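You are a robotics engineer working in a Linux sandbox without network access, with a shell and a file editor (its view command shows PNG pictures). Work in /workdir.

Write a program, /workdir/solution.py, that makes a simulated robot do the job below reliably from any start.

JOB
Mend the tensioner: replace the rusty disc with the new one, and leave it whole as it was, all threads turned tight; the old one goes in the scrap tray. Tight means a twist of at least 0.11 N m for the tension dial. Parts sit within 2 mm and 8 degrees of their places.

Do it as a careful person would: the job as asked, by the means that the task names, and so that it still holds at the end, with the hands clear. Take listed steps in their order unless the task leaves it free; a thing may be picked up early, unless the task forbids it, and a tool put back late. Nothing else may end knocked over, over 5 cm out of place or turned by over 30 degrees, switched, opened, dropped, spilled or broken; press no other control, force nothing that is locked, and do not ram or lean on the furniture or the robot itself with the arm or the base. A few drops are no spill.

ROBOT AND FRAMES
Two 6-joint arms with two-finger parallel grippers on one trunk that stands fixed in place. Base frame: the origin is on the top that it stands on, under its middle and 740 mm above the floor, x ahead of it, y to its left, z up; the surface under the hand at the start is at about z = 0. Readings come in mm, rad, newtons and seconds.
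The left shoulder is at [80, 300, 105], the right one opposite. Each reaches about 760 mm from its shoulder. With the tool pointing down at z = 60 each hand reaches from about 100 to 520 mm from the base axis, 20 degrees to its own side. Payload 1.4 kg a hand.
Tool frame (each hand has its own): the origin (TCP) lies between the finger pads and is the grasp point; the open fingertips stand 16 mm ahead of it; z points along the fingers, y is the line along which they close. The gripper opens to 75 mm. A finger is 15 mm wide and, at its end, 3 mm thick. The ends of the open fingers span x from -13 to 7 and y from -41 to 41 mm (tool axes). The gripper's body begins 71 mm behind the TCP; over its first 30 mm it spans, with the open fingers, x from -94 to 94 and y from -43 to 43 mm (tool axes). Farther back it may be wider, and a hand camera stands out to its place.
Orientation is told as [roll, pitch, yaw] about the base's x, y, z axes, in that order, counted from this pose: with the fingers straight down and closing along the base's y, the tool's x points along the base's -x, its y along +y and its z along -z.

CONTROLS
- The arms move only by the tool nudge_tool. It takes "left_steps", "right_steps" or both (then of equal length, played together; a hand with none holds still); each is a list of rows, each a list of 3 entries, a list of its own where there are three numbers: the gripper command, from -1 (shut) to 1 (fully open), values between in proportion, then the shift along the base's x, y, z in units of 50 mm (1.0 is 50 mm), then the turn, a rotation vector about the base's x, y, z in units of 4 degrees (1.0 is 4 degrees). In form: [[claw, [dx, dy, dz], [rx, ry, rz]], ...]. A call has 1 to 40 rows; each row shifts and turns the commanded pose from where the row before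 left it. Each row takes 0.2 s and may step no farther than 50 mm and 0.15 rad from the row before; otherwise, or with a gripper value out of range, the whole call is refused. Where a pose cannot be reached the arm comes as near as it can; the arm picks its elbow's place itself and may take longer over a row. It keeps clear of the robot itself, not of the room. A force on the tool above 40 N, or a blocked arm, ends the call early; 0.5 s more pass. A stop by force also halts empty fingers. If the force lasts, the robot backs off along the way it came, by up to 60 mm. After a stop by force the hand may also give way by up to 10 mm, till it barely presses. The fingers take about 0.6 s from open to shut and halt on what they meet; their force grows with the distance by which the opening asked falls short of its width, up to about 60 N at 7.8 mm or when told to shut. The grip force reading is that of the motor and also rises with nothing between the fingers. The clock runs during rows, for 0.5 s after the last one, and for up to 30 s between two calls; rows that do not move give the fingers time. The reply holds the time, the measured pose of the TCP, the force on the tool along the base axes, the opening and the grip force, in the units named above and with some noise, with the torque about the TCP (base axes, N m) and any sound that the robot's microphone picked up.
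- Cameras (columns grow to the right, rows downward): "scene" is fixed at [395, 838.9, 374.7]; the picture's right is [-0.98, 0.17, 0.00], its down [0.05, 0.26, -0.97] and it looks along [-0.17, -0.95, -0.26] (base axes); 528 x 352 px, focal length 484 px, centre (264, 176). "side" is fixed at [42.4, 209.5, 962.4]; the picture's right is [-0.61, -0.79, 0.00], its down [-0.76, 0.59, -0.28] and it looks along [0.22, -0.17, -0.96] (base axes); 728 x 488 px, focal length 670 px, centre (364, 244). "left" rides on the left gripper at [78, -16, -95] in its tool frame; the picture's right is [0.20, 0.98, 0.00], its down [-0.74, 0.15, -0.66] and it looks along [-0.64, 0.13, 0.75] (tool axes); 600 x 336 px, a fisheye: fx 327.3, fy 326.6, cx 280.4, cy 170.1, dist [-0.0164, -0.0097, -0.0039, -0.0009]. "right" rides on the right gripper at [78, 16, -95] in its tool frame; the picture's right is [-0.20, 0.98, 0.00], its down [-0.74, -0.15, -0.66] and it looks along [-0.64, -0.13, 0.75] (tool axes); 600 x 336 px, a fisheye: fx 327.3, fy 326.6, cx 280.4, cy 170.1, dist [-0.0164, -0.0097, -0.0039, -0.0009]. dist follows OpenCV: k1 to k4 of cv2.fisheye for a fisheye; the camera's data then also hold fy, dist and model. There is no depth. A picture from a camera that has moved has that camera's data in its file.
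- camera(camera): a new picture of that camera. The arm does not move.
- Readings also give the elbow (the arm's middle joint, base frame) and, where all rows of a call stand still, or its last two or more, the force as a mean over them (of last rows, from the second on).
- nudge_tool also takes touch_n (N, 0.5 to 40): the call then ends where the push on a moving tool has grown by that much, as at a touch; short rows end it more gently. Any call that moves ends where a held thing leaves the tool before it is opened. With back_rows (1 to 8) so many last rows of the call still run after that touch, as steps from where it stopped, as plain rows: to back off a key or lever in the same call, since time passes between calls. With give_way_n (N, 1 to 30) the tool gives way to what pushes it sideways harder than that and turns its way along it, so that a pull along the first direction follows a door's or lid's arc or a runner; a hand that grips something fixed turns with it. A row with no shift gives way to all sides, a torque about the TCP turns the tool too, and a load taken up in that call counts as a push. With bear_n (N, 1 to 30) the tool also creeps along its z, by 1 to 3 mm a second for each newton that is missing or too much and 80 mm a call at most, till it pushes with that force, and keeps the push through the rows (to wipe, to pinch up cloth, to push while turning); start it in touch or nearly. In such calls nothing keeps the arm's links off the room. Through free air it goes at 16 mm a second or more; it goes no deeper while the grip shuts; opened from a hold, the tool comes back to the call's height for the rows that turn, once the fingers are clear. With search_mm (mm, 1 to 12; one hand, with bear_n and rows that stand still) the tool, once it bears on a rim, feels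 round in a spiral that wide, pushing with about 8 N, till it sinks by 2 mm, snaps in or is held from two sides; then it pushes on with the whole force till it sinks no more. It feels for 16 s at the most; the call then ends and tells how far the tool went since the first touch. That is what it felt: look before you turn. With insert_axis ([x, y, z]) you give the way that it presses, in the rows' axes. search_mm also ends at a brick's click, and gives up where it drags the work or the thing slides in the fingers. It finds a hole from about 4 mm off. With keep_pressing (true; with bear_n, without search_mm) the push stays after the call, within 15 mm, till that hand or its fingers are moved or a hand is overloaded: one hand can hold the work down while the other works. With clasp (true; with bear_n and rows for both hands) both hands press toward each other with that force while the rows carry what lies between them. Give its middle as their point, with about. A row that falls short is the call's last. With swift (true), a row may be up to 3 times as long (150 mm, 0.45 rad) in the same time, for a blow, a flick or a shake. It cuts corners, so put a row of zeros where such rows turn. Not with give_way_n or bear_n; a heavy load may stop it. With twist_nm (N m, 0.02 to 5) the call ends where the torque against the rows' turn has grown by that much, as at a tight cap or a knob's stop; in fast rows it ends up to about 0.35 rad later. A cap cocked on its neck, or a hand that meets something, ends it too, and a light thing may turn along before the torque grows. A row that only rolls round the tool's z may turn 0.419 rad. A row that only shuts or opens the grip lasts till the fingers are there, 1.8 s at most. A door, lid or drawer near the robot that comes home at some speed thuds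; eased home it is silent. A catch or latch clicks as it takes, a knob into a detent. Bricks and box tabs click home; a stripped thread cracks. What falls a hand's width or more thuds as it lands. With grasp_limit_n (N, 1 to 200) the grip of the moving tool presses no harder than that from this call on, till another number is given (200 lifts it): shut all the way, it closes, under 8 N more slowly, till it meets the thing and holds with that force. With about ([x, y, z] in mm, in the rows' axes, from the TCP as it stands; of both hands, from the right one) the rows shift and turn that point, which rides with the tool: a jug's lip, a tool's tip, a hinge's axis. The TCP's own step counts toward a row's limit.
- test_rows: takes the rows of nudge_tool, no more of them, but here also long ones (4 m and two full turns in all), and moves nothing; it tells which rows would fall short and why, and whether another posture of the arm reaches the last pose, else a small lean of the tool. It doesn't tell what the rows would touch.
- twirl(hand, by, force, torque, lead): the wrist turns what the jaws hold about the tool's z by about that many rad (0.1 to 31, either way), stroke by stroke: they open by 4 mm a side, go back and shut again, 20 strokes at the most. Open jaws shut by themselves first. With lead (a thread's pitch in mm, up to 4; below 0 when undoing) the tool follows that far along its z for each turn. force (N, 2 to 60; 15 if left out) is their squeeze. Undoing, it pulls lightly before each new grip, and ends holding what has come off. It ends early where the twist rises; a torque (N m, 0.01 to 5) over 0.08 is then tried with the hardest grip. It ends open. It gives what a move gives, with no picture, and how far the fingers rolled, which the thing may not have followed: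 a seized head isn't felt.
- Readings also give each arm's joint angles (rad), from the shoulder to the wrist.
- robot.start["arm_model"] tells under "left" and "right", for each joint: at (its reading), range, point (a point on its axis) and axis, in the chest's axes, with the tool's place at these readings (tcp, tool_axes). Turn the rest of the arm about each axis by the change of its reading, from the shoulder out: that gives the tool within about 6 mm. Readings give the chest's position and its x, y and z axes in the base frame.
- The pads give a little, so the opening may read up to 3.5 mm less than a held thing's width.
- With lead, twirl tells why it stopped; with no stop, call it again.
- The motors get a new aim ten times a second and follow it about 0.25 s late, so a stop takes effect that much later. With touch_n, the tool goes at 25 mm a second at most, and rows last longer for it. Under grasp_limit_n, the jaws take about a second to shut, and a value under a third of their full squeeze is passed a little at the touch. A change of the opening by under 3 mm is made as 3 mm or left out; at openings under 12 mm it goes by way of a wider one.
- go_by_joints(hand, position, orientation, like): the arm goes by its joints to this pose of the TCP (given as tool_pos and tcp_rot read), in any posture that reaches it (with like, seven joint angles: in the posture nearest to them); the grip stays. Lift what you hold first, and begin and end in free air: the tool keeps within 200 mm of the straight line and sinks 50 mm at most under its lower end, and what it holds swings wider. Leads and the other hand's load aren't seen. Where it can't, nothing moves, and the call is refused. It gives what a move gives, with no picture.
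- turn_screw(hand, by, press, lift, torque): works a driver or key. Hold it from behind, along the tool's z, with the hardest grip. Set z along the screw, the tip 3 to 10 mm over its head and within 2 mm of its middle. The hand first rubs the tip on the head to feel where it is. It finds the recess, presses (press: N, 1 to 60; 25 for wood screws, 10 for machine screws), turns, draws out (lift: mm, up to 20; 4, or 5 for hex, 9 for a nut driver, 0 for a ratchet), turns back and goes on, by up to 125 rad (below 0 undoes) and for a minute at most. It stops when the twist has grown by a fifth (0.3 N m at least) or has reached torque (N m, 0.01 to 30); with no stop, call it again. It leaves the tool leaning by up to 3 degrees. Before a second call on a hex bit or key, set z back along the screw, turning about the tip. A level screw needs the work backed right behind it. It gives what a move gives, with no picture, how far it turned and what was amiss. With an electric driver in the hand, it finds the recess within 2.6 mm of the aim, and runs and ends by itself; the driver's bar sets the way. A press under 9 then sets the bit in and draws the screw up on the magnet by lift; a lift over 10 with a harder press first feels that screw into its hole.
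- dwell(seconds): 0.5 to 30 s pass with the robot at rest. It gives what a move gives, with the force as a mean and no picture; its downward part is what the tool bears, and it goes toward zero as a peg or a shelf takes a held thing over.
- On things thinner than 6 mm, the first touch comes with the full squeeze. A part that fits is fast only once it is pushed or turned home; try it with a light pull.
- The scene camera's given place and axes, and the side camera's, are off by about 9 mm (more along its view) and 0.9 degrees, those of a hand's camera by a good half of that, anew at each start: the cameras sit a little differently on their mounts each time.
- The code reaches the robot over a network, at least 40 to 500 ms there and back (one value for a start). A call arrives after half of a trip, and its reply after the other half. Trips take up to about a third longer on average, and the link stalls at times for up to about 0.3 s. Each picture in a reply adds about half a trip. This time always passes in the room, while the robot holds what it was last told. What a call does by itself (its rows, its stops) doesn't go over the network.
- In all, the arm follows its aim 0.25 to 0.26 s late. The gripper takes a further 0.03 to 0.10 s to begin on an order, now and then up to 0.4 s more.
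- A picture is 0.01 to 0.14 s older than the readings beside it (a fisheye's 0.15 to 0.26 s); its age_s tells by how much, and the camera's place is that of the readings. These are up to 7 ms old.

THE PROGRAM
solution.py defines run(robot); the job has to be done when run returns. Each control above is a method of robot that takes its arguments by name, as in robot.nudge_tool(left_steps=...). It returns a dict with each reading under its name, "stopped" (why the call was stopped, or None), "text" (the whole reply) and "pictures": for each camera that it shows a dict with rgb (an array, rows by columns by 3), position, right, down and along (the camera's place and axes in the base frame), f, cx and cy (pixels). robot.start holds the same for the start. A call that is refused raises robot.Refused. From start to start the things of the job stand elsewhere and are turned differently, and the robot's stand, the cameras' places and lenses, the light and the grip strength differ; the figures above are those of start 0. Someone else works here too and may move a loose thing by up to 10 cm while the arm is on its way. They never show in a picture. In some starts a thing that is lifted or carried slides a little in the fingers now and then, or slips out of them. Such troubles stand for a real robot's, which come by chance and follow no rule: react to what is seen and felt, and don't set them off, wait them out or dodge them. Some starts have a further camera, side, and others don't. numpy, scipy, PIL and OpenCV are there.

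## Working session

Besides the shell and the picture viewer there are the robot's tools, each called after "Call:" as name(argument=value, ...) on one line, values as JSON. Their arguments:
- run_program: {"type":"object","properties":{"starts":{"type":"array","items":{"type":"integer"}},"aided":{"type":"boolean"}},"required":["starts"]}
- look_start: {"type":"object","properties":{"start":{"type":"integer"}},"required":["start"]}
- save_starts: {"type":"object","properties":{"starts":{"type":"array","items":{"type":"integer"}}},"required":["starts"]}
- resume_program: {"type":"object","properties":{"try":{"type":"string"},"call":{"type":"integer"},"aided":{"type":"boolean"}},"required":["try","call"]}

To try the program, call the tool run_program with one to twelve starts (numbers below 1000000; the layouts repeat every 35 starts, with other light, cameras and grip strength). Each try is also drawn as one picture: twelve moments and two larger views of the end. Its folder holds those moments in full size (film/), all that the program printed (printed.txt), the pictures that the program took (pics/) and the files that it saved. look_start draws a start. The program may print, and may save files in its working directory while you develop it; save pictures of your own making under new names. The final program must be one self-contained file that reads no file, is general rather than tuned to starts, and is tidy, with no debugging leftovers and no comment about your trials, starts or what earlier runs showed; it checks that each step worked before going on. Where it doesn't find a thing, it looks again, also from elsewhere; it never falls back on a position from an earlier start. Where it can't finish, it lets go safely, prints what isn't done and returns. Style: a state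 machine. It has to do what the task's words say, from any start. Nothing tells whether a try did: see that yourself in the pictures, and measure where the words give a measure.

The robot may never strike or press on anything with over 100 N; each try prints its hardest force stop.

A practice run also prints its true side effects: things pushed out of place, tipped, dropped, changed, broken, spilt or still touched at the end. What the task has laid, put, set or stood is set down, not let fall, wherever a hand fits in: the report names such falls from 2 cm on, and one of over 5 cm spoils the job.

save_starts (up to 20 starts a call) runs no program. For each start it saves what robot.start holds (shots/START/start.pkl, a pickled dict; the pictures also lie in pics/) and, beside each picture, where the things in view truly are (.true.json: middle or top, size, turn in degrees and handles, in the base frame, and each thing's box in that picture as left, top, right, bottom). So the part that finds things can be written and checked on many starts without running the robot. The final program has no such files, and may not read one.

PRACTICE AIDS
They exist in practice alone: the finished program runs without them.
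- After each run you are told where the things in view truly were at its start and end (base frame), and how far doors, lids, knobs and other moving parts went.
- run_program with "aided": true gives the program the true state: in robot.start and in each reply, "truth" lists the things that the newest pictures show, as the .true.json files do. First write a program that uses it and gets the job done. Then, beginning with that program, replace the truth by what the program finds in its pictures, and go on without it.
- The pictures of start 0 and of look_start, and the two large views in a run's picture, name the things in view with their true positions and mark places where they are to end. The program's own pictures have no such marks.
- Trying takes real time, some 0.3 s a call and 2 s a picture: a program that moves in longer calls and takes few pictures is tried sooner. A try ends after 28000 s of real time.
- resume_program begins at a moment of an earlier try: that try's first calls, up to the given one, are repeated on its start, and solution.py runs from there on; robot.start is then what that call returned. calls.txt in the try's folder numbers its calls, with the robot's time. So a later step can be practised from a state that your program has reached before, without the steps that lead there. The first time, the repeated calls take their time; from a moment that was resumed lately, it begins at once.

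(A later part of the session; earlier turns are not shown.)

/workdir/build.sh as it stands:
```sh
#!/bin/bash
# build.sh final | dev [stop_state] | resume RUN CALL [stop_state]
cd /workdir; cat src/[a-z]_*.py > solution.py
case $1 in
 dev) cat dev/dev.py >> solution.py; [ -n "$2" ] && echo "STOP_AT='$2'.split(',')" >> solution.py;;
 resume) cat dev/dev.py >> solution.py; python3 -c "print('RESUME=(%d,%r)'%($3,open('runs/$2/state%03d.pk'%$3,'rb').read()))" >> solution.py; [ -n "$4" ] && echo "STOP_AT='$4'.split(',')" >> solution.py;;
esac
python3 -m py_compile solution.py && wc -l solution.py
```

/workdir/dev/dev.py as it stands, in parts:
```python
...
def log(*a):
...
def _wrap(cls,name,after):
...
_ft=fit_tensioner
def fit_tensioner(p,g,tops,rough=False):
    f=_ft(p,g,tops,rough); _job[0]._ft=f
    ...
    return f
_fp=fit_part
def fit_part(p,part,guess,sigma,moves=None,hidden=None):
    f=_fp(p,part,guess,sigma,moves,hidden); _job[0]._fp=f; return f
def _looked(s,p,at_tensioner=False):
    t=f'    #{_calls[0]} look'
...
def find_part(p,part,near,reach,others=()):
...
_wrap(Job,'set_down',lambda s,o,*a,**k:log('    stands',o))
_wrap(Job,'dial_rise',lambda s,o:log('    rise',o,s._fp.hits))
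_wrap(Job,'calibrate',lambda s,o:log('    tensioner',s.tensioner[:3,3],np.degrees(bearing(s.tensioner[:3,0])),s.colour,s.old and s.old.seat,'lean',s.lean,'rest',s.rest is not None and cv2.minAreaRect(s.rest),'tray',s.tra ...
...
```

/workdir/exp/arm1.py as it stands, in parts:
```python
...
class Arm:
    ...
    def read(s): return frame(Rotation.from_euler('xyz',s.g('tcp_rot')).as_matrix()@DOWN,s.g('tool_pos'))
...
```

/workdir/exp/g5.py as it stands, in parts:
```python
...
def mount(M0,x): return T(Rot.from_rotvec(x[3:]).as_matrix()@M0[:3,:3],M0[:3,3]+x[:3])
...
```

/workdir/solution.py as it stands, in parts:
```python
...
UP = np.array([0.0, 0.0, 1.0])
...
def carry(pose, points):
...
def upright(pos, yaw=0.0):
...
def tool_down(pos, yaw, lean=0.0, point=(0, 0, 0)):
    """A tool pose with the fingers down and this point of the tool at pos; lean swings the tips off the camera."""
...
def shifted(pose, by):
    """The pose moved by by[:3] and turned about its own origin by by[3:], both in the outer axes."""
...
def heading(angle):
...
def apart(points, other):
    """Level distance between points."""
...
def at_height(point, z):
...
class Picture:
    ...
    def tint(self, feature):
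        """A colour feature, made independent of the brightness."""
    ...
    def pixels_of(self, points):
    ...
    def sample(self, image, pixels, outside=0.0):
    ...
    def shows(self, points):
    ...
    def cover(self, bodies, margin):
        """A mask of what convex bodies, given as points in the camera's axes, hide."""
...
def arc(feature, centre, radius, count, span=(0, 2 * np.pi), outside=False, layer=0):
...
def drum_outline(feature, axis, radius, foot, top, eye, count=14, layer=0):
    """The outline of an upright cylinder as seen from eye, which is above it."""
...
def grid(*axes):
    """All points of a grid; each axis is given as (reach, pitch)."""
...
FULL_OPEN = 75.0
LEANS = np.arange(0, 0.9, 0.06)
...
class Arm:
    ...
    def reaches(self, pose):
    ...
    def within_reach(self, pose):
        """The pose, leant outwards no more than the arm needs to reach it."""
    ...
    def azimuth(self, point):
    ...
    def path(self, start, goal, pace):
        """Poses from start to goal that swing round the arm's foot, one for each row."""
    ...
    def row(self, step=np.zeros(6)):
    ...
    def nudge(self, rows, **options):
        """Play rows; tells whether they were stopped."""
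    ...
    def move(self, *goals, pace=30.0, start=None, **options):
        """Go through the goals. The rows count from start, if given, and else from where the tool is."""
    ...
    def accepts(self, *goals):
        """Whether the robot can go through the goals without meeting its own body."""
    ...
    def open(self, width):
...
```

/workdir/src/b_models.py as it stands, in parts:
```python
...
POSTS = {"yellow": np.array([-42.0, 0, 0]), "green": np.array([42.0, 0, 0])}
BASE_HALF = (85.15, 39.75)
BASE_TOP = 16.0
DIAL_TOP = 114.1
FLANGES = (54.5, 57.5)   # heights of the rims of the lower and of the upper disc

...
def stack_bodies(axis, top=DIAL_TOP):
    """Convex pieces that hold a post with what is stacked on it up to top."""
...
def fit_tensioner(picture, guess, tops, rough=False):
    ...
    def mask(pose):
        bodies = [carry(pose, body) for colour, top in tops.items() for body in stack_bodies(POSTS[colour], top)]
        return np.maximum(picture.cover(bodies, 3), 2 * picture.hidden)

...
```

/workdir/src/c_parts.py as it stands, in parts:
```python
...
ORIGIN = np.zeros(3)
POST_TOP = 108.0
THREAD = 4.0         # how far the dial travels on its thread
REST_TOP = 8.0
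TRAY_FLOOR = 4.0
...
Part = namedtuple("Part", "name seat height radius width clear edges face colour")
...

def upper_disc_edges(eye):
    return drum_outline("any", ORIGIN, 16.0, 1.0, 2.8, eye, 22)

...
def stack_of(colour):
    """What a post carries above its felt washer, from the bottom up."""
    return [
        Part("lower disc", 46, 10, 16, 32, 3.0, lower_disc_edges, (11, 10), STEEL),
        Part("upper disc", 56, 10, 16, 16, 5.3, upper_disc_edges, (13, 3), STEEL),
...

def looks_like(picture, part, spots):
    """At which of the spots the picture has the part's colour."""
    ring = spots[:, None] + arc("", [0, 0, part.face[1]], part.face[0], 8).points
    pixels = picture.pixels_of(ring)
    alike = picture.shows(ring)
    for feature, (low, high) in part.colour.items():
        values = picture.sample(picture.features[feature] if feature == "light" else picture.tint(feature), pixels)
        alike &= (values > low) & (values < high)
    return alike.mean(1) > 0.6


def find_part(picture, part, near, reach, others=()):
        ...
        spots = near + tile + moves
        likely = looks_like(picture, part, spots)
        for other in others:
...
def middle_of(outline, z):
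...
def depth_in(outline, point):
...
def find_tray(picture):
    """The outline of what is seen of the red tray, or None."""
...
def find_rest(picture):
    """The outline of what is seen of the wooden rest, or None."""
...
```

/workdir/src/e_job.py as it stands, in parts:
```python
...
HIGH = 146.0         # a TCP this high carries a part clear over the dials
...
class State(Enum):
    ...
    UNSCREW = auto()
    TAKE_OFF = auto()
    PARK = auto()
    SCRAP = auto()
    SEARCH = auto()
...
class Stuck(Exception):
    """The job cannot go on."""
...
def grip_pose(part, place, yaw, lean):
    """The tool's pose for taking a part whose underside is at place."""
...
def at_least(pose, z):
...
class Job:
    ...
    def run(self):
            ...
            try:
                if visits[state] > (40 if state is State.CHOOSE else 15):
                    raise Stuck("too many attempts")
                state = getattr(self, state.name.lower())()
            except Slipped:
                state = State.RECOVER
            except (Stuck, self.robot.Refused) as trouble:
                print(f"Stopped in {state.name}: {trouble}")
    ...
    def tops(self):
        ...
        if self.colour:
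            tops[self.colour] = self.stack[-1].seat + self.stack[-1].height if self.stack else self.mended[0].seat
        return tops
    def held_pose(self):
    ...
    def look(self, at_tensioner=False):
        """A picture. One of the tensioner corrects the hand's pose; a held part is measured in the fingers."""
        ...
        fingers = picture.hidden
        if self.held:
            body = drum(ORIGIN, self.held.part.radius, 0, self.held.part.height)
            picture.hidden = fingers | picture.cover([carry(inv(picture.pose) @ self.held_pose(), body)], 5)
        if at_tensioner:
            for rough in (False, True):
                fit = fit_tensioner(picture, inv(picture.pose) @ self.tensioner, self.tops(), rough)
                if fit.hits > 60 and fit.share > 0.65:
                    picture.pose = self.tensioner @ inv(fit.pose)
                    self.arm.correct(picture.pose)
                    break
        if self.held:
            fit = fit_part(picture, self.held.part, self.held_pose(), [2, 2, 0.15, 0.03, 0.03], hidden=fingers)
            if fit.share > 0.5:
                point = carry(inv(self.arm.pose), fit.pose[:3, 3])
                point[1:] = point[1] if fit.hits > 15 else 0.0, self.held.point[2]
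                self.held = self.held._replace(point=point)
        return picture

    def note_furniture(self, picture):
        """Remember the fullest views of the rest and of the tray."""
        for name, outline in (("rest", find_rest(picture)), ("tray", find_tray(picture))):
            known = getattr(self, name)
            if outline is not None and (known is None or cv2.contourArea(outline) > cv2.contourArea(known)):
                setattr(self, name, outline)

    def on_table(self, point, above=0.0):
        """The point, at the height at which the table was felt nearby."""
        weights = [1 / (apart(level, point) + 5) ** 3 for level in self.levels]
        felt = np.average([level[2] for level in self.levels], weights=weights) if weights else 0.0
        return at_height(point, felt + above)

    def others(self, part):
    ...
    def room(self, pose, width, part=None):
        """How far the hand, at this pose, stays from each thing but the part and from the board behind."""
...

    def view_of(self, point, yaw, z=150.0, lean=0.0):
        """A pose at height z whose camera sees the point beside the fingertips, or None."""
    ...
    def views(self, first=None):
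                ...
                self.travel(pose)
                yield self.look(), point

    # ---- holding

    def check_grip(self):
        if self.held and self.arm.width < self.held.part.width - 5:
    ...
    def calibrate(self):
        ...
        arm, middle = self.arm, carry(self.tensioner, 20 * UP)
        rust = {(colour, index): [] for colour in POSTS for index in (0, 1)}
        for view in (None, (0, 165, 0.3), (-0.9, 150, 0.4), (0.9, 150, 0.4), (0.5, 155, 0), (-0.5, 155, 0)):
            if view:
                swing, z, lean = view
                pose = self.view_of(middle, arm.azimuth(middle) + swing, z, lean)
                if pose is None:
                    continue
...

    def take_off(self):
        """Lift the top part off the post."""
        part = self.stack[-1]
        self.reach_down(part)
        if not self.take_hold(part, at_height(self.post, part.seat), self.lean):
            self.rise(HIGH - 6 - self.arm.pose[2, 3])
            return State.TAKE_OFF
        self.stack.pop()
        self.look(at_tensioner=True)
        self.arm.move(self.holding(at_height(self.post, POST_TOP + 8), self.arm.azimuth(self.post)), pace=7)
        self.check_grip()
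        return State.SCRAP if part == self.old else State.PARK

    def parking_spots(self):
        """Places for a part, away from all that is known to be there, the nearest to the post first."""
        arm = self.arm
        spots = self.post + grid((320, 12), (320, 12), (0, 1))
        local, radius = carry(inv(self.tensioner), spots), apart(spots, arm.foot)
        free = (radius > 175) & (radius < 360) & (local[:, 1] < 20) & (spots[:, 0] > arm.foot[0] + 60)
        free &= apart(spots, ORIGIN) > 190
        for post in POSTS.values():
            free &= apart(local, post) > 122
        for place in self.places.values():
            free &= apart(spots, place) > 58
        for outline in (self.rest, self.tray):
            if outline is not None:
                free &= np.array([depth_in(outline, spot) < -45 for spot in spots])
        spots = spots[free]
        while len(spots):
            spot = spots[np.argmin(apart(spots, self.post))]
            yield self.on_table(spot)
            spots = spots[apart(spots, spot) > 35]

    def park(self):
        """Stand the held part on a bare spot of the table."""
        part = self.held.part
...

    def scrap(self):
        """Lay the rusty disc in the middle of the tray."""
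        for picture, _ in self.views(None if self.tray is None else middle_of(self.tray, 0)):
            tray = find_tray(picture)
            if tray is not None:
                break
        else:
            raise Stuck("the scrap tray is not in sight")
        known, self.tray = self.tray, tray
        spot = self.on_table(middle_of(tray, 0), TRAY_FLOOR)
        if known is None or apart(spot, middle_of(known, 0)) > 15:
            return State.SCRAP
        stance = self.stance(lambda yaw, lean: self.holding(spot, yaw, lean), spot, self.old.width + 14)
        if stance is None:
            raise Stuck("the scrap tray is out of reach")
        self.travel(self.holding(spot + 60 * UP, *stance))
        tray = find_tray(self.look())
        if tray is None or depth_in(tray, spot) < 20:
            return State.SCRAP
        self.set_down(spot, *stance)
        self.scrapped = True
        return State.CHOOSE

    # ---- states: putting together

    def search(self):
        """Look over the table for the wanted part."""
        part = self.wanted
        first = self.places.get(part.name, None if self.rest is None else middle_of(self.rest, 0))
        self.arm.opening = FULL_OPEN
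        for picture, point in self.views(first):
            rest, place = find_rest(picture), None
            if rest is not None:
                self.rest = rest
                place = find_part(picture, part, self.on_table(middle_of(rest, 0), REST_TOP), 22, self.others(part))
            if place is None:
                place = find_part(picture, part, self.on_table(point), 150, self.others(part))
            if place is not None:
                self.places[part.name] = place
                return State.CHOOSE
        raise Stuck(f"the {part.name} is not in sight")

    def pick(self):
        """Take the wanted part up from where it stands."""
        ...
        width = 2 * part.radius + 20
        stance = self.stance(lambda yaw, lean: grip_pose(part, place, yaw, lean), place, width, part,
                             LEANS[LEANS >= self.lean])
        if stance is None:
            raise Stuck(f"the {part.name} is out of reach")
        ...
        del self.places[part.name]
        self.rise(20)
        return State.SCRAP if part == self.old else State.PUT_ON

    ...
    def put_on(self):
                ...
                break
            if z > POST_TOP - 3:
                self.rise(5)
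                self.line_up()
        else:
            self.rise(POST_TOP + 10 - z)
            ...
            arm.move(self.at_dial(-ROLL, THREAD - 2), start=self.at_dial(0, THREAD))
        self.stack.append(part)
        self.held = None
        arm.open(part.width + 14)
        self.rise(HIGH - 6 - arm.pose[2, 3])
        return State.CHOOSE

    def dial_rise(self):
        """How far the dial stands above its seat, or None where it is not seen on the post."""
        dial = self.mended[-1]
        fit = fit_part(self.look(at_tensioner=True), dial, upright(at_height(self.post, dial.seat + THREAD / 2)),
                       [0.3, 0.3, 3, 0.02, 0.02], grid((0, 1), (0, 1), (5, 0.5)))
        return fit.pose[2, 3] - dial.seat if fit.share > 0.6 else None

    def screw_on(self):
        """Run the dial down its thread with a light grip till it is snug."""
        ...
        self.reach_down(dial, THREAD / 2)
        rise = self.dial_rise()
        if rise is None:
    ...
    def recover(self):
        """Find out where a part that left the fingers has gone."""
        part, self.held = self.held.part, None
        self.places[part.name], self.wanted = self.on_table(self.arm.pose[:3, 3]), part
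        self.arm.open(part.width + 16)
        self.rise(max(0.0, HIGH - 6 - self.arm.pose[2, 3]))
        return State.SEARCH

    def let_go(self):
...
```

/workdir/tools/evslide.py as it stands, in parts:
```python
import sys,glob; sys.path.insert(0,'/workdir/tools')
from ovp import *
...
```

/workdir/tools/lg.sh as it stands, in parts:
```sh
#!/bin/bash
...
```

```bash
cd /workdir && cat tools/ed.py && cp -r src src_v2 && cat > tmp/e1.py <<'E'
import sys; sys.path.insert(0,'/workdir/tools')
from ed import sub
C='/workdir/src/c_parts.py'; J='/workdir/src/e_job.py'
sub(C,'''def upper_disc_edges(eye):''','''def felt_edges(eye):
    return drum_outline("red", ORIGIN, 10.0, 0.3, 3.7, eye, 16)


def upper_disc_edges(eye):''')
sub(C,'''    """What a post carries above its felt washer, from the bottom up."""
    return [
''','''    """What a post carries, from the bottom up."""
    return [
        Part("felt washer", 42, 4, 10, 20, 1.0, felt_edges, (7, 4), {"red": (0.6, 5)}),
''')
sub(C,'''def looks_like(picture, part, spots):
    """At which of the spots the picture has the part's colour."""
    ring = spots[:, None] + arc("", [0, 0, part.face[1]], part.face[0], 8).points
    pixels = picture.pixels_of(ring)
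    alike = picture.shows(ring)
    for feature, (low, high) in part.colour.items():
        values = picture.sample(picture.features[feature] if feature == "light" else picture.tint(feature), pixels)
        alike &= (values > low) & (values < high)
    return alike.mean(1) > 0.6
''','''def face_of(part, count):
    return arc("", [0, 0, part.face[1]], part.face[0], count).points


def has_colour(picture, part, points):
    """Which of the points show the part's colour."""
    pixels = picture.pixels_of(points)
    alike = picture.shows(points)
    for feature, (low, high) in part.colour.items():
        values = picture.sample(picture.features[feature] if feature == "light" else picture.tint(feature), pixels)
        alike &= (values > low) & (values < high)
    return alike


def is_missing(picture, part, place):
    """Whether the picture shows that the part is not at this place."""
    face = place + face_of(part, 32)
    face = face[picture.shows(face)]
    return len(face) > 5 and has_colour(picture, part, face).mean() < 0.4
''')
sub(C,'''likely = looks_like(picture, part, spots)''','''likely = has_colour(picture, part, spots[:, None] + face_of(part, 8)).mean(1) > 0.6''')

sub(J,'''    TAKE_OFF = auto()
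''','''    TAKE_OFF = auto()
    SHAKE_OFF = auto()
''')
sub(J,'''(40 if state is State.CHOOSE else 15)''','''(60 if state in (State.CHOOSE, State.TAKE_OFF, State.SHAKE_OFF) else 24)''')
sub(J,'''            except Slipped:
                state = State.RECOVER
''','''            except Slipped:
                state = State.RETREAT if state is State.LET_GO else State.RECOVER
''')
sub(J,'''            tops[self.colour] = self.stack[-1].seat + self.stack[-1].height if self.stack else self.mended[0].seat''',
'''            tops[self.colour] = self.stack[-1].seat + self.stack[-1].height''')
sub(J,'''        if self.held:
            fit = fit_part(picture, self.held.part, self.held_pose(), [2, 2, 0.15, 0.03, 0.03], hidden=fingers)
            if fit.share > 0.5:
                point = carry(inv(self.arm.pose), fit.pose[:3, 3])
                point[1:] = point[1] if fit.hits > 15 else 0.0, self.held.point[2]
                self.held = self.held._replace(point=point)
        return picture
''','''        if self.held:
            self.measure_held(picture, fingers)
        return picture

    def measure_held(self, picture, fingers):
        """Find the held part in the fingers. A clear shift in the picture means that it has slid downwards."""
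        part, before, _ = self.held
        guess, sigma = self.held_pose(), [2, 2, 0.15, 0.03, 0.03]
        fits = [fit_part(picture, part, shifted(guess, ahead * self.arm.pose[:3, 0]), sigma, hidden=fingers)
                for ahead in (0, 1.5, 3, 4.5)]
        fit = max(fits, key=lambda fit: fit.share + 0.15 * (fit is fits[0]))
        if fit.share > 0.5:
            x, y, _ = carry(inv(self.arm.pose), fit.pose[:3, 3])
            self.held = self.held._replace(point=np.array([x, y if fit.hits > 15 else 0.0, before[2]]))
            if x - before[0] > 1.2:
                self.slide_held(0, before[0] - x)

    def slide_held(self, axis, by):
        """Move the held part's point along the camera's line of sight, by so much along an axis of the tool."""
        sight = self.held.point - self.arm.mount[:3, 3]
        self.held = self.held._replace(point=self.held.point + sight * by / sight[axis])

    def rise_on_post(self, part):
        """How far a part stands above its seat, or None where it is not seen on the post."""
        picture = self.look(at_tensioner=True)
        fit = fit_part(picture, part, upright(at_height(self.post, part.seat + THREAD / 2)),
                       [0.3, 0.3, 3, 0.02, 0.02], grid((0, 1), (0, 1), (5, 0.5)))
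        there = fit.share > 0.6 and not is_missing(picture, part, fit.pose[:3, 3])
        return fit.pose[2, 3] - part.seat if there else None
''')
sub(J,'''    def dial_rise(self):
        """How far the dial stands above its seat, or None where it is not seen on the post."""
        dial = self.mended[-1]
        fit = fit_part(self.look(at_tensioner=True), dial, upright(at_height(self.post, dial.seat + THREAD / 2)),
                       [0.3, 0.3, 3, 0.02, 0.02], grid((0, 1), (0, 1), (5, 0.5)))
        return fit.pose[2, 3] - dial.seat if fit.share > 0.6 else None

''','')
s=open(J).read().replace('self.dial_rise()','self.rise_on_post(dial)'); open(J,'w').write(s)

# views
a=s.index('    def view_of('); b=s.index('    # ---- holding')
s=s[:a]+'''    def view_of(self, point, swing, z=150.0, lean=0.0):
        """A pose at height z whose camera sees the point above the fingertips, or None."""
        arm = self.arm
        for lean in LEANS[LEANS >= lean]:
            pose = tool_down(z * UP, arm.azimuth(point) + swing, lean)
            eye, ray = carry(pose, arm.mount[:3, 3]), pose[:3, :3] @ [-0.42, 0, 0.91]
            pose = shifted(pose, at_height(point - eye - ray * (point[2] - eye[2]) / ray[2], 0))
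            if arm.reaches(pose):
                clear = self.room(pose, FULL_OPEN).min() > 12 and carry(inv(self.tensioner), pose[:3, 3])[1] < 80
                return pose if clear and arm.accepts(arm.within_reach(at_least(pose, HIGH)), pose) else None
        return None

    def views(self, first):
        """Pictures that cover the table, each with the point that it is aimed at: first that one, then the nearest."""
        arm = self.arm
        unseen = at_height(first, 0) + grid((600, 30), (600, 30), (0, 1))
        radius = apart(unseen, arm.foot)
        unseen = unseen[(radius > 70) & (radius < 520) & (unseen[:, 0] > arm.foot[0] - 30)
                        & (carry(inv(self.tensioner), unseen)[:, 1] < 150)]
        while len(unseen):
            point = unseen[np.argmin(apart(unseen, first))]
            poses = (self.view_of(point + aside * heading(arm.azimuth(point)), swing * np.sign(arm.foot[1]))
                     for aside, swing in ((0, 0), (0, 0.7), (0, -0.7), (60, 1.2), (60, -1.2), (100, 1.4), (100, -1.4)))
            pose = next((pose for pose in poses if pose is not None), None)
            if pose is not None:
                self.travel(pose)
                picture = self.look()
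                yield picture, point
                bodies = [carry(inv(picture.pose) @ self.tensioner, body) for body in tensioner_bodies(self.tops())]
                picture.hidden = picture.hidden | picture.cover(bodies, 2)
                whole = picture.shows(unseen[:, None] + grid((25, 25), (25, 25), (0, 1))).all(1)
                unseen = unseen[~whole | (apart(unseen, point) > 150)]
            unseen = unseen[apart(unseen, point) > 45]

'''+s[b:]
open(J,'w').write(s)
sub(J,'''                swing, z, lean = view
                pose = self.view_of(middle, arm.azimuth(middle) + swing, z, lean)
''','''                pose = self.view_of(middle, *view)
''')
sub('/workdir/src/b_models.py','''def fit_tensioner(''','''def tensioner_bodies(tops):
    """Convex pieces that hold the base and the posts; tops tells how high each post is stacked."""
    base = grid((1, 1), (1, 1), (1, 1)) * [*BASE_HALF, PLATE_TOP / 2] + PLATE_TOP / 2 * UP
    return [base] + [body for colour, top in tops.items() for body in stack_bodies(POSTS[colour], top)]


def fit_tensioner(''')
sub('/workdir/src/b_models.py','''        bodies = [carry(pose, body) for colour, top in tops.items() for body in stack_bodies(POSTS[colour], top)]
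        return np.maximum(picture.cover(bodies, 3), 2 * picture.hidden)''','''        stacks = [carry(pose, body) for body in tensioner_bodies(tops)[1:]]
        return np.maximum(picture.cover(stacks, 3), 2 * picture.hidden)''')
sub('/workdir/src/b_models.py','''DIAL_TOP = 114.1
FLANGES = (54.5, 57.5)   # heights of the rims of the lower and of the upper disc''','''PLATE_TOP = 24.0
DIAL_TOP = 114.1
FLANGES = {1: 54.5, 2: 57.5}   # heights of the two discs' rims, by their places in the stack''')
sub(J,'for index in (0, 1)}','for index in FLANGES}')

# take off
s=open(J).read()
a=s.index('    def take_off('); b=s.index('    def parking_spots')
s=s[:a]+'''    def take_off(self):
        """Lift the top part off the post, and see on the way that the next one stays behind."""
        arm, part, below = self.arm, self.stack[-1], self.stack[-2]
        self.reach_down(part)
        if not self.take_hold(part, at_height(self.post, part.seat), self.lean):
            self.rise(HIGH - 6 - arm.pose[2, 3])
            if self.rise_on_post(part) is None:
                self.stack.pop()
            return State.CHOOSE
        self.stack.pop()
        self.look(at_tensioner=True)
        self.slide_to(min(part.seat + 28, POST_TOP - 4))
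        if is_missing(self.look(at_tensioner=True), below, at_height(self.post, below.seat)):
            return State.SHAKE_OFF
        self.slide_to(POST_TOP + 8)
        return State.SCRAP if part == self.old else State.PARK

    def slide_to(self, z):
        """Bring the underside of the held part along the post to this height."""
        self.arm.move(self.holding(at_height(self.post, z), self.arm.azimuth(self.post)), pace=7)
        self.check_grip()

    def shake_off(self):
        """The next part clings to the held one: let both spin back onto their seats, which parts them."""
        arm, part = self.arm, self.held.part
        self.slide_to(part.seat + 12)
        self.stack.append(part)
        self.held = None
        roll = np.r_[ORIGIN, 0.14 * UP]
        rows = [arm.row(-roll)] * 3 + [arm.row(roll)] * 2
        arm.opening = part.width + 16
        arm.nudge(rows + [arm.row(roll)] * 3 + [arm.row(-roll)] * 2)
        return State.TAKE_OFF

'''+s[b:]
a=s.index('    def scrap('); b=s.index('    def pick(')
s=s[:a]+'''    def scrap(self):
        """Lay the rusty disc in the middle of the tray."""
        for picture, _ in self.views(self.post if self.tray is None else middle_of(self.tray, 0)):
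            tray = find_tray(picture)
            if tray is not None:
                break
        else:
            raise Stuck("the scrap tray is not in sight")
        known, self.tray = self.tray, tray
        spot = self.on_table(middle_of(tray, 0), TRAY_FLOOR)
        if known is None or apart(spot, middle_of(known, 0)) > 15:
            return State.SCRAP
        stance = self.stance(lambda yaw, lean: self.holding(spot, yaw, lean), spot, self.old.width + 14)
        if stance is None:
            raise Stuck("the scrap tray is out of reach")
        self.travel(self.holding(spot + 60 * UP, *stance))
        tray = find_tray(self.look())
        if tray is None or depth_in(tray, spot) < 20:
            return State.SCRAP
        stands = self.set_down(spot, *stance)
        self.scrapped = not is_missing(self.look(), self.old, stands)
        self.places[self.old.name], self.wanted = stands, self.old
        return State.CHOOSE if self.scrapped else State.SEARCH

    # ---- states: putting together

    def search(self):
        """Look over the table for the wanted part, beginning where it was last; a new part lies on the rest."""
        part = self.wanted
        first = self.places.get(part.name, self.post if self.rest is None else middle_of(self.rest, 0))
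        self.arm.opening = FULL_OPEN
        for picture, point in self.views(first):
            self.note_furniture(picture)
            rest, place = find_rest(picture), None
            if rest is not None:
                place = find_part(picture, part, self.on_table(middle_of(rest, 0), REST_TOP), 22, self.others(part))
            if place is None:
                place = find_part(picture, part, self.on_table(point), 150, self.others(part))
            if place is not None:
                self.places[part.name] = place
                self.scrapped |= part == self.old and self.tray is not None and depth_in(self.tray, place) > 15
                return State.CHOOSE
            if part.name not in self.places and rest is not None and apart(middle_of(self.rest, 0), first) > 15:
                return State.SEARCH
        raise Stuck(f"the {part.name} is not in sight")

'''+s[b:]
open(J,'w').write(s)
sub(J,'''        stance = self.stance(lambda yaw, lean: grip_pose(part, place, yaw, lean), place, width, part,
                             LEANS[LEANS >= self.lean])
''','''        for leans in (LEANS[LEANS >= self.lean], [0.0], [-0.3], [-0.5]):
            stance = self.stance(lambda yaw, lean: grip_pose(part, place, yaw, lean), place, width, part, leans)
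            if stance is not None:
                break
''')
sub(J,'''        self.rise(20)
        return State.SCRAP if part == self.old else State.PUT_ON''','''        self.look()
        self.rise(20)
        if part == self.old:
            return State.SCRAP
        return State.PUT_ON if self.held.lean >= self.lean else State.PARK''')
sub(J,'''            if z > POST_TOP - 3:
                self.rise(5)
''','''            if z > POST_TOP - 3:
                self.slide_held(2, z - POST_TOP)
                self.rise(5)
''')
sub(J,'''        self.stack.append(part)
        self.held = None
        arm.open(part.width + 14)
        self.rise(HIGH - 6 - arm.pose[2, 3])
        return State.CHOOSE
''','''        self.held, self.wanted = None, part
        arm.open(part.width + 14)
        self.rise(HIGH - 6 - arm.pose[2, 3])
        if self.rise_on_post(part) is None:
            return State.RECOVER
        self.stack.append(part)
        return State.CHOOSE
''')
sub(J,'''        part, self.held = self.held.part, None
        self.places[part.name], self.wanted = self.on_table(self.arm.pose[:3, 3]), part
        self.arm.open(part.width + 16)
        self.rise(max(0.0, HIGH - 6 - self.arm.pose[2, 3]))
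        return State.SEARCH
''','''        arm, part = self.arm, self.held.part if self.held else self.wanted
        lost_at, self.held, self.wanted = arm.pose[:3, 3], None, part
        arm.open(part.width + 16)
        self.rise(max(0.0, HIGH - 6 - lost_at[2]))
        if apart(lost_at, self.post) < 30 and part.seat == self.tops()[self.colour]:
            if self.rise_on_post(part) is not None:
                self.stack.append(part)
                return State.CHOOSE
        self.places[part.name] = self.on_table(lost_at)
        return State.SEARCH
''')
D='/workdir/dev/dev.py'
sub(D,'''_wrap(Job,'dial_rise',lambda s,o:log('    rise',o,s._fp.hits))''','''_wrap(Job,'rise_on_post',lambda s,o,p:log('    rise',p.name,o and round(o,2),s._fp.hits,round(s._fp.share,2)))
_wrap(Job,'slide_held',lambda s,o,a,b:log('    SLIDE',a,round(b,2),s.held.point))
_im=is_missing
def is_missing(p,part,place):
    o=_im(p,part,place); f=place+face_of(part,32); f=f[p.shows(f)]; log('    missing',part.name,o,len(f),len(f) and round(has_colour(p,part,f).mean(),2)); return o''')
sub(D,'''t+=f' held {s._fp.hits}/{s._fp.share:.2f} pt {s.held.point} dz {s._fp.x[2]:.2f} tilt {np.degrees(s._fp.x[3:]).round(1)}\'''','''t+=f' held {[round(f.share,2) for f in _fps[-4:]]} pt {s.held.point}\'''')
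sub(D,'''_fp=fit_part
''','''_fp=fit_part; _fps=[]
''')
sub(D,'_job[0]._fp=f; return f\ndef _looked','_job[0]._fp=f; _fps.append(f); return f\ndef _looked')
E
python3 tmp/e1.py && ./build.sh dev && python3 -m pyflakes solution.py 2>&1 | head
```

```text
def sub(f,a,b,n=1):
    f='/workdir/'+f; s=open(f).read(); assert s.count(a)>=1,(f,a); open(f,'w').write(s.replace(a,b) if n==0 else s.replace(a,b,n))Traceback (most recent call last):
  File "/workdir/tmp/e1.py", line 4, in <module>
    sub(C,'''def upper_disc_edges(eye):''','''def felt_edges(eye):
    ~~~^^^^^^^^^^^^^^^^^^^^^^^^^^^^^^^^^^^^^^^^^^^^^^^^^^^^^^^^^^^
        return drum_outline("red", ORIGIN, 10.0, 0.3, 3.7, eye, 16)
        ^^^^^^^^^^^^^^^^^^^^^^^^^^^^^^^^^^^^^^^^^^^^^^^^^^^^^^^^^^^
    
    
    
    
    def upper_disc_edges(eye):''')
    ^^^^^^^^^^^^^^^^^^^^^^^^^^^^^^
  File "/workdir/tools/ed.py", line 2, in sub
    f='/workdir/'+f; s=open(f).read(); assert s.count(a)>=1,(f,a); open(f,'w').write(s.replace(a,b) if n==0 else s.replace(a,b,n))
                       ~~~~^^^
FileNotFoundError: [Errno 2] No such file or directory: '/workdir//workdir/src/c_parts.py'
```

```bash
cd /workdir && sed -i "s#f='/workdir/'+f;#f=f if f[0]=='/' else '/workdir/'+f;#" tools/ed.py && python3 tmp/e1.py && ./build.sh dev && python3 -m pyflakes solution.py 2>&1 | head; grep -n "looks_like\|dial_rise" -r src dev tools
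```

```text
1542 solution.py
python3.13: No module named pyflakes
```

Call:
run_program(starts=[12,34], aided=true)

```text
start 12: the program ran to its end; ended at 707 s after 535 calls; force stops 0; side effects: none; picture: runs/027_start12/film.png
truly, at the start (base frame, mm): new disc middle [258.0, 353.0, 13.0], turned -91.0 degrees; disc middle [275.0, 162.0, 61.0], turned -90.0 degrees; release collar middle [275.0, 162.0, 70.0], turned -90.0 degrees; tension spring middle [275.0, 162.0, 82.0], turned -90.0 degrees; spring collar middle [275.0, 162.0, 94.0], turned -90.0 degrees; felt washer middle [275.0, 78.0, 44.0], turned -90.0 degrees; disc middle [275.0, 78.0, 51.0], turned -90.0 degrees; disc middle [275.0, 78.0, 61.0], turned -90.0 degrees; release collar middle [275.0, 78.0, 70.0], turned -90.0 degrees; tension spring middle [275.0, 78.0, 82.0], turned -90.0 degrees; spring collar middle [275.0, 78.0, 94.0], turned -90.0 degrees; tension dial middle [275.0, 162.0, 106.0], turned -90.0 degrees; tension dial middle [275.0, 78.0, 106.0], turned -90.0 degrees; rusty disc middle [275.0, 162.0, 51.0], turned -90.0 degrees; scrap tray top [305.0, -110.0, 4.0], turned -90.0 degrees; leaflet middle [545.0, 82.0, 133.0], turned -74.0 degrees
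truly, at the end (base frame, mm): 
Stopped in SEARCH: the release collar is not in sight
Not done: the stack is not built up with the new disc; the dial has not been turned tight.

start 34: the program crashed; ended at 44 s after 36 calls; force stops 0; side effects: none; picture: runs/027_start34/film.png
truly, at the start (base frame, mm): felt washer middle [275.0, 212.0, 44.0], turned -90.0 degrees; new disc middle [157.0, 263.0, 13.0], turned -89.0 degrees; disc middle [275.0, 212.0, 61.0], turned -90.0 degrees; release collar middle [275.0, 212.0, 70.0], turned -90.0 degrees; tension spring middle [275.0, 212.0, 82.0], turned -90.0 degrees; spring collar middle [275.0, 212.0, 94.0], turned -90.0 degrees; felt washer middle [275.0, 128.0, 44.0], turned -90.0 degrees; disc middle [275.0, 128.0, 51.0], turned -90.0 degrees; disc middle [275.0, 128.0, 61.0], turned -90.0 degrees; release collar middle [275.0, 128.0, 70.0], turned -90.0 degrees; tension spring middle [275.0, 128.0, 82.0], turned -90.0 degrees; spring collar middle [275.0, 128.0, 94.0], turned -90.0 degrees; tension dial middle [275.0, 212.0, 106.0], turned -90.0 degrees; tension dial middle [275.0, 128.0, 106.0], turned -90.0 degrees; rusty disc middle [275.0, 212.0, 51.0], turned -90.0 degrees; scrap tray top [305.0, -60.0, 4.0], turned -90.0 degrees
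truly, at the end (base frame, mm): felt washer middle [275.0, 212.0, 44.0], turned -90.0 degrees; new disc middle [157.0, 263.0, 13.0], turned -89.0 degrees; disc middle [275.0, 212.0, 61.0], turned -90.0 degrees; release collar middle [275.0, 212.0, 70.0], turned -90.0 degrees; tension spring middle [275.0, 212.0, 82.0], turned -90.0 degrees; spring collar middle [275.0, 212.0, 94.0], turned -90.0 degrees; felt washer middle [275.0, 128.0, 44.0], turned -90.0 degrees; disc middle [275.0, 128.0, 51.0], turned -90.0 degrees; disc middle [275.0, 128.0, 61.0], turned -90.0 degrees; release collar middle [275.0, 128.0, 70.0], turned -90.0 degrees; tension spring middle [275.0, 128.0, 82.0], turned -90.0 degrees; spring collar middle [275.0, 128.0, 94.0], turned -90.0 degrees; tension dial middle [275.0, 212.0, 106.0], turned -90.0 degrees; tension dial middle [275.0, 128.0, 106.0], turned -90.0 degrees; rusty disc middle [275.0, 212.0, 51.0], turned -90.0 degrees; scrap tray top [305.0, -60.0, 4.0], turned -90.0 degrees
Traceback (most recent call last):
  File "solution.py", line 1537, in run
    try: j.run()
         ~~~~~^^
  File "solution.py", line 860, in run
    state = getattr(self, state.name.lower())()
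  File "solution.py", line 1526, in g
    return f(s)
  File "solution.py", line 1459, in g
    out=f(self,*a,**k); after(self,out,*a,**k); return out
  File "solution.py", line 1118, in calibrate
    self.lean = next(lean for lean in LEANS if arm.reaches(tool_down(above, arm.azimuth(above), lean)))
                ~~~~^^^^^^^^^^^^^^^^^^^^^^^^^^^^^^^^^^^^^^^^^^^^^^^^^^^^^^^^^^^^^^^^^^^^^^^^^^^^^^^^^^^
StopIteration
```

```bash
cd /workdir && sh tools/lg.sh 027_start34 0 40 | tail -40; grep -n "==\|missing\|SLIDE\|rise \|left the" runs/027_start12/log.txt | cut -c1-150 | head -120
```

```text
 #20 n10 [297.3 -79. 150.6] tilt [-7.8 22. ] F [-0.6, -1.2, -0.2] w 75.0 
 mount right 5 [4.69 5.3 -2.16 0.07 0.2 0.31]
 #23 n8 [266.9 -31.3 155.6] tilt [0.2 3.7] F [-0.1, 0.0, -0.1] w 75.0 
 mount right 6 [4.67 5.42 -2.06 0.1 0.18 0.35]
 calib [74.97 -1.69 3.1 4.04 -0.92 -98.66] [436.93 200.03 4.66] trim [0.18 0.09 0.01] [-0.04 0.05 0.39]
 tensioner [245.72 3.49 0. ] 85.20439836476342 None None lean 0.0 rest False tray ((233.3258819580078, 223.40252685546875), (96.91925811767578, 92.38623809814453), 85.37644958496094)
== SURVEY at call 24 
 #25 n11 [230.1 265.8 170.1] tilt [6.4 -0.7] F [-0.4, 0.7, -0.4] w 75.0 left hand out of reach, approached as far as the arm can:row 6 (row 6: the arm would meet the other arm; short by 5.0 mm and 0.0
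 mount left 6 [1.47 0.91 -6.25 -0.38 0.11 -0.16]
 #27 n21 [274.2 192.5 162.9] tilt [-0.2 -4. ] F [0.5, 0.0, 0.8] w 75.0 right hand out of reach, approached as far as the arm can:row 2 (row 2: the arm would meet the other arm; short by 10.0 mm and 0.
 mount right 7 [4.62 5.43 -2.12 0.1 0.21 0.35]
 #29 n7 [222.6 343.2 171.8] tilt [4.7 0.8] F [4.9, 0.3, -0.2] w 75.0 left hand out of reach, approached as far as the arm can:row 6 (row 6: the arm would meet the robot's body; short by 24.0 mm and 0.
== CALIBRATE at call 29 
 mount right 8 [4.66 5.47 -2.08 0.1 0.19 0.37]
 calib [75.52 -2.02 2.52 4.46 -0.81 -98.29] [439.66 201.26 0.4 ] trim [0.37 -0.84 0.32] [0.43 0.19 0.19]
 tensioner [239.27 -13.35 0. ] 85.23619164362579 None None lean 0.0 rest False tray ((226.7842559814453, 206.83775329589844), (97.58064270019531, 92.24119567871094), 85.10565948486328)
== SURVEY at call 30 
 #31 n11 [229.2 265.6 168.6] tilt [6.7 -0.7] F [0.9, -0.7, 0.1] w 75.0 left hand out of reach, approached as far as the arm can:row 6 (row 6: the arm would meet the other arm; short by 6.0 mm and 0.01
 mount left 6 [1.47 0.91 -6.25 -0.38 0.11 -0.16]
 #33 n21 [277.8 182.6 166.2] tilt [-0.7 -3. ] F [0.0, -0.6, -0.4] w 75.0 right hand out of reach, approached as far as the arm can:row 2 (row 2: the arm would meet the other arm; short by 13.0 mm and 
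 mount right 9 [4.66 5.47 -2.06 0.11 0.18 0.37]
 #35 n7 [240.8 340.3 170.7] tilt [7.9 -0.3] F [3.3, 1.0, 0.0] w 74.8 left hand out of reach, approached as far as the arm can:row 6 (row 6: the arm would meet the robot's body; short by 25.0 mm and 0.
== CALIBRATE at call 35 
 mount right 10 [4.67 5.44 -2.07 0.1 0.18 0.36]
 calib [76.02 -1.68 2.19 4.33 -0.79 -97.92] [443.44 201.7 1.03] trim [0.29 -0.1 0.3 ] [0.19 0.11 0.25]
Traceback (most recent call last):
 File "solution.py", line 1537, in run
 try: j.run()
 ~~~~~^^
 File "solution.py", line 860, in run
 state = getattr(self, state.name.lower())()
 File "solution.py", line 1526, in g
 return f(s)
 File "solution.py", line 1459, in g
 out=f(self,*a,**k); after(self,out,*a,**k); return out
 File "solution.py", line 1118, in calibrate
 self.lean = next(lean for lean in LEANS if arm.reaches(tool_down(above, arm.azimuth(above), lean)))
 ~~~~^^^^^^^^^^^^^^^^^^^^^^^^^^^^^^^^^^^^^^^^^^^^^^^^^^^^^^^^^^^^^^^^^^^^^^^^^^^^^^^^^^^
StopIteration

3:== SURVEY at call 0 
9:== CALIBRATE at call 5 
28:== UNSCREW at call 21 
93:== PARK at call 85 tension dial
105:== TAKE_OFF at call 93 
116:    missing tension spring False 9 1.0
118:== PARK at call 104 spring collar
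130:== TAKE_OFF at call 112 
148:    missing release collar False 32 0.91
150:== PARK at call 130 tension spring
162:== TAKE_OFF at call 138 
175:    missing upper disc False 23 1.0
177:== PARK at call 151 release collar
189:== TAKE_OFF at call 159 
197:    SLIDE 0 -1.91 [-0.73  0.36 22.89]
201:    missing rusty disc False 15 1.0
203:== PARK at call 170 upper disc
215:== TAKE_OFF at call 178 
230:    missing felt washer False 9 1.0
232:== SCRAP at call 193 rusty disc
245:    missing rusty disc False 32 0.97
246:== SEARCH at call 205 new disc
250:== PICK at call 208 new disc
264:== PUT_ON at call 218 new disc
276:    missing new disc False 32 1.0
277:    rise new disc -0.38 47 0.84
278:== PICK at call 229 upper disc
301:== SEARCH at call 245 upper disc
305:== PICK at call 248 upper disc
319:== SEARCH at call 258 upper disc
323:== PICK at call 261 upper disc
346:== SEARCH at call 277 upper disc
350:== PICK at call 280 upper disc
370:== SEARCH at call 294 upper disc
374:== PICK at call 297 upper disc
394:== SEARCH at call 311 upper disc
398:== PICK at call 314 upper disc
412:== SEARCH at call 324 upper disc
416:== PICK at call 327 upper disc
430:== SEARCH at call 337 upper disc
434:== PICK at call 340 upper disc
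454:  #354 t488.3 l n1 [232.3 477.9  20.5] tilt [0.5 0.1] F [-0.7, -0.6, 0.8] Tz -0.03 w 14.8 grasp_limit_n=28.0 row 1 (left hand): the held thing lef
457:== PUT_ON at call 356 upper disc
475:    SLIDE 2 -1.36 [ 1.35  0.6  21.68]
495:    missing upper disc False 32 1.0
496:    rise upper disc -0.62 38 0.86
497:== PICK at call 392 release collar
514:== PUT_ON at call 404 release collar
526:    rise release collar None 24 0.6
527:== RECOVER at call 415 
531:    rise release collar None 22 0.55
532:== SEARCH at call 418 release collar
655:== LET_GO at call 529 
656:== RETREAT at call 529 
```

```bash
cd /workdir && head -24 runs/027_start34/log.txt | cut -c1-220; ls runs/027_start34/*.pkl | head -4; python3 tools/ovt.py tmp/b.png 2 $(ls runs/027_start34/*.pkl | head -4); python3 tools/mp.py tmp/a.png 2 1 $(ls runs/027_start34/*.pkl | head -4)
```

```text
    mount left 1 [ 1.47  1.3  -6.25 -0.26  0.12 -0.05]
    mount right 1 [ 4.56  5.61 -2.23  0.19  0.23  0.36]
== SURVEY at call 0 
  #1 t3.2 l n12 [195.2 186.8 169.8] tilt [ 4.5 -4. ] F [0.1, -0.9, 0.0] Tz -0.01 w 75.0 
    mount left 2 [ 1.58  1.86 -6.41 -0.06  0.11  0.06]
  #3 t6.8 r n13 [ 194.9 -187.2  169.8] tilt [4.4 3.9] F [1.4, 1.1, 1.6] Tz -0.02 w 75.0 
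    mount right 2 [ 4.79  5.69 -2.02  0.19  0.13  0.39]
  #5 t9.8 r n11 [ 220.5 -368.   169.3] tilt [ 5.2 -2.5] F [0.1, -0.6, -0.3] Tz 0.0 w 75.0 
== CALIBRATE at call 5 
    mount left 3 [ 1.56  1.8  -6.41 -0.07  0.12  0.03]
    calib [ 86.76  -4.18   4.95   7.37  -9.33 -92.92] [396.06  20.28  14.76] trim [ 0.17 -0.01  0.  ] [ 0.04  0.07 -0.37]
  #8 t15.4 l n22 [222.7 201.4 154.1] tilt [10.2  0.2] F [-0.4, 0.8, -1.7] Tz -0.01 w 75.0 
    mount left 4 [ 1.41  0.97 -6.28 -0.35  0.14 -0.14]
    tensioner [279.2  184.28   0.  ] -93.21939331964248 None None lean 0.0 rest False tray False
== SURVEY at call 9 
  #10 t18.1 l n8 [194.3 154.6 171.8] tilt [ 4.7 -3.9] F [-0.5, 0.2, 0.9] Tz 0.0 w 75.0 
    mount left 5 [ 1.38  1.19 -6.36 -0.3   0.16 -0.07]
  #12 t21.2 r n11 [ 192.9 -188.4  170. ] tilt [4.2 3.9] F [-0.5, -0.1, -0.1] Tz 0.02 w 75.0 
    mount right 3 [ 4.67  5.39 -2.19  0.1   0.2   0.32]
  #14 t24.0 l n11 [226.7 342.4 171. ] tilt [5.2 0.5] F [2.4, -0.1, 0.3] Tz 0.17 w 75.0  left hand out of reach, approached as far as the arm can:row 10 (row 10: the arm would meet the robot's body; short by 19.0 mm and 0
== CALIBRATE at call 14 
    mount right 4 [ 4.69  5.5  -2.09  0.14  0.18  0.35]
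  #17 t26.4 r n7 [219.1 -80.2 164.7] tilt [ 8.7 14.2] F [-0.7, 0.3, -0.2] Tz -0.02 w 75.0 
    mount right 4 [ 4.69  5.5  -2.09  0.14  0.18  0.35]
runs/027_start34/002.pkl
runs/027_start34/004.pkl
runs/027_start34/006.pkl
runs/027_start34/009.pkl
runs/027_start34/002.pkl [(254, 0.97), (254, 0.97), (68, 0.28), (253, 0.97)]Traceback (most recent call last):
  File "/workdir/tools/ovt.py", line 14, in <module>
    fit=max(fits,key=lambda f:f.hits); print(f,[(f.hits,round(f.share,2)) for f in fits])
ValueError: max() iterable argument is empty
```

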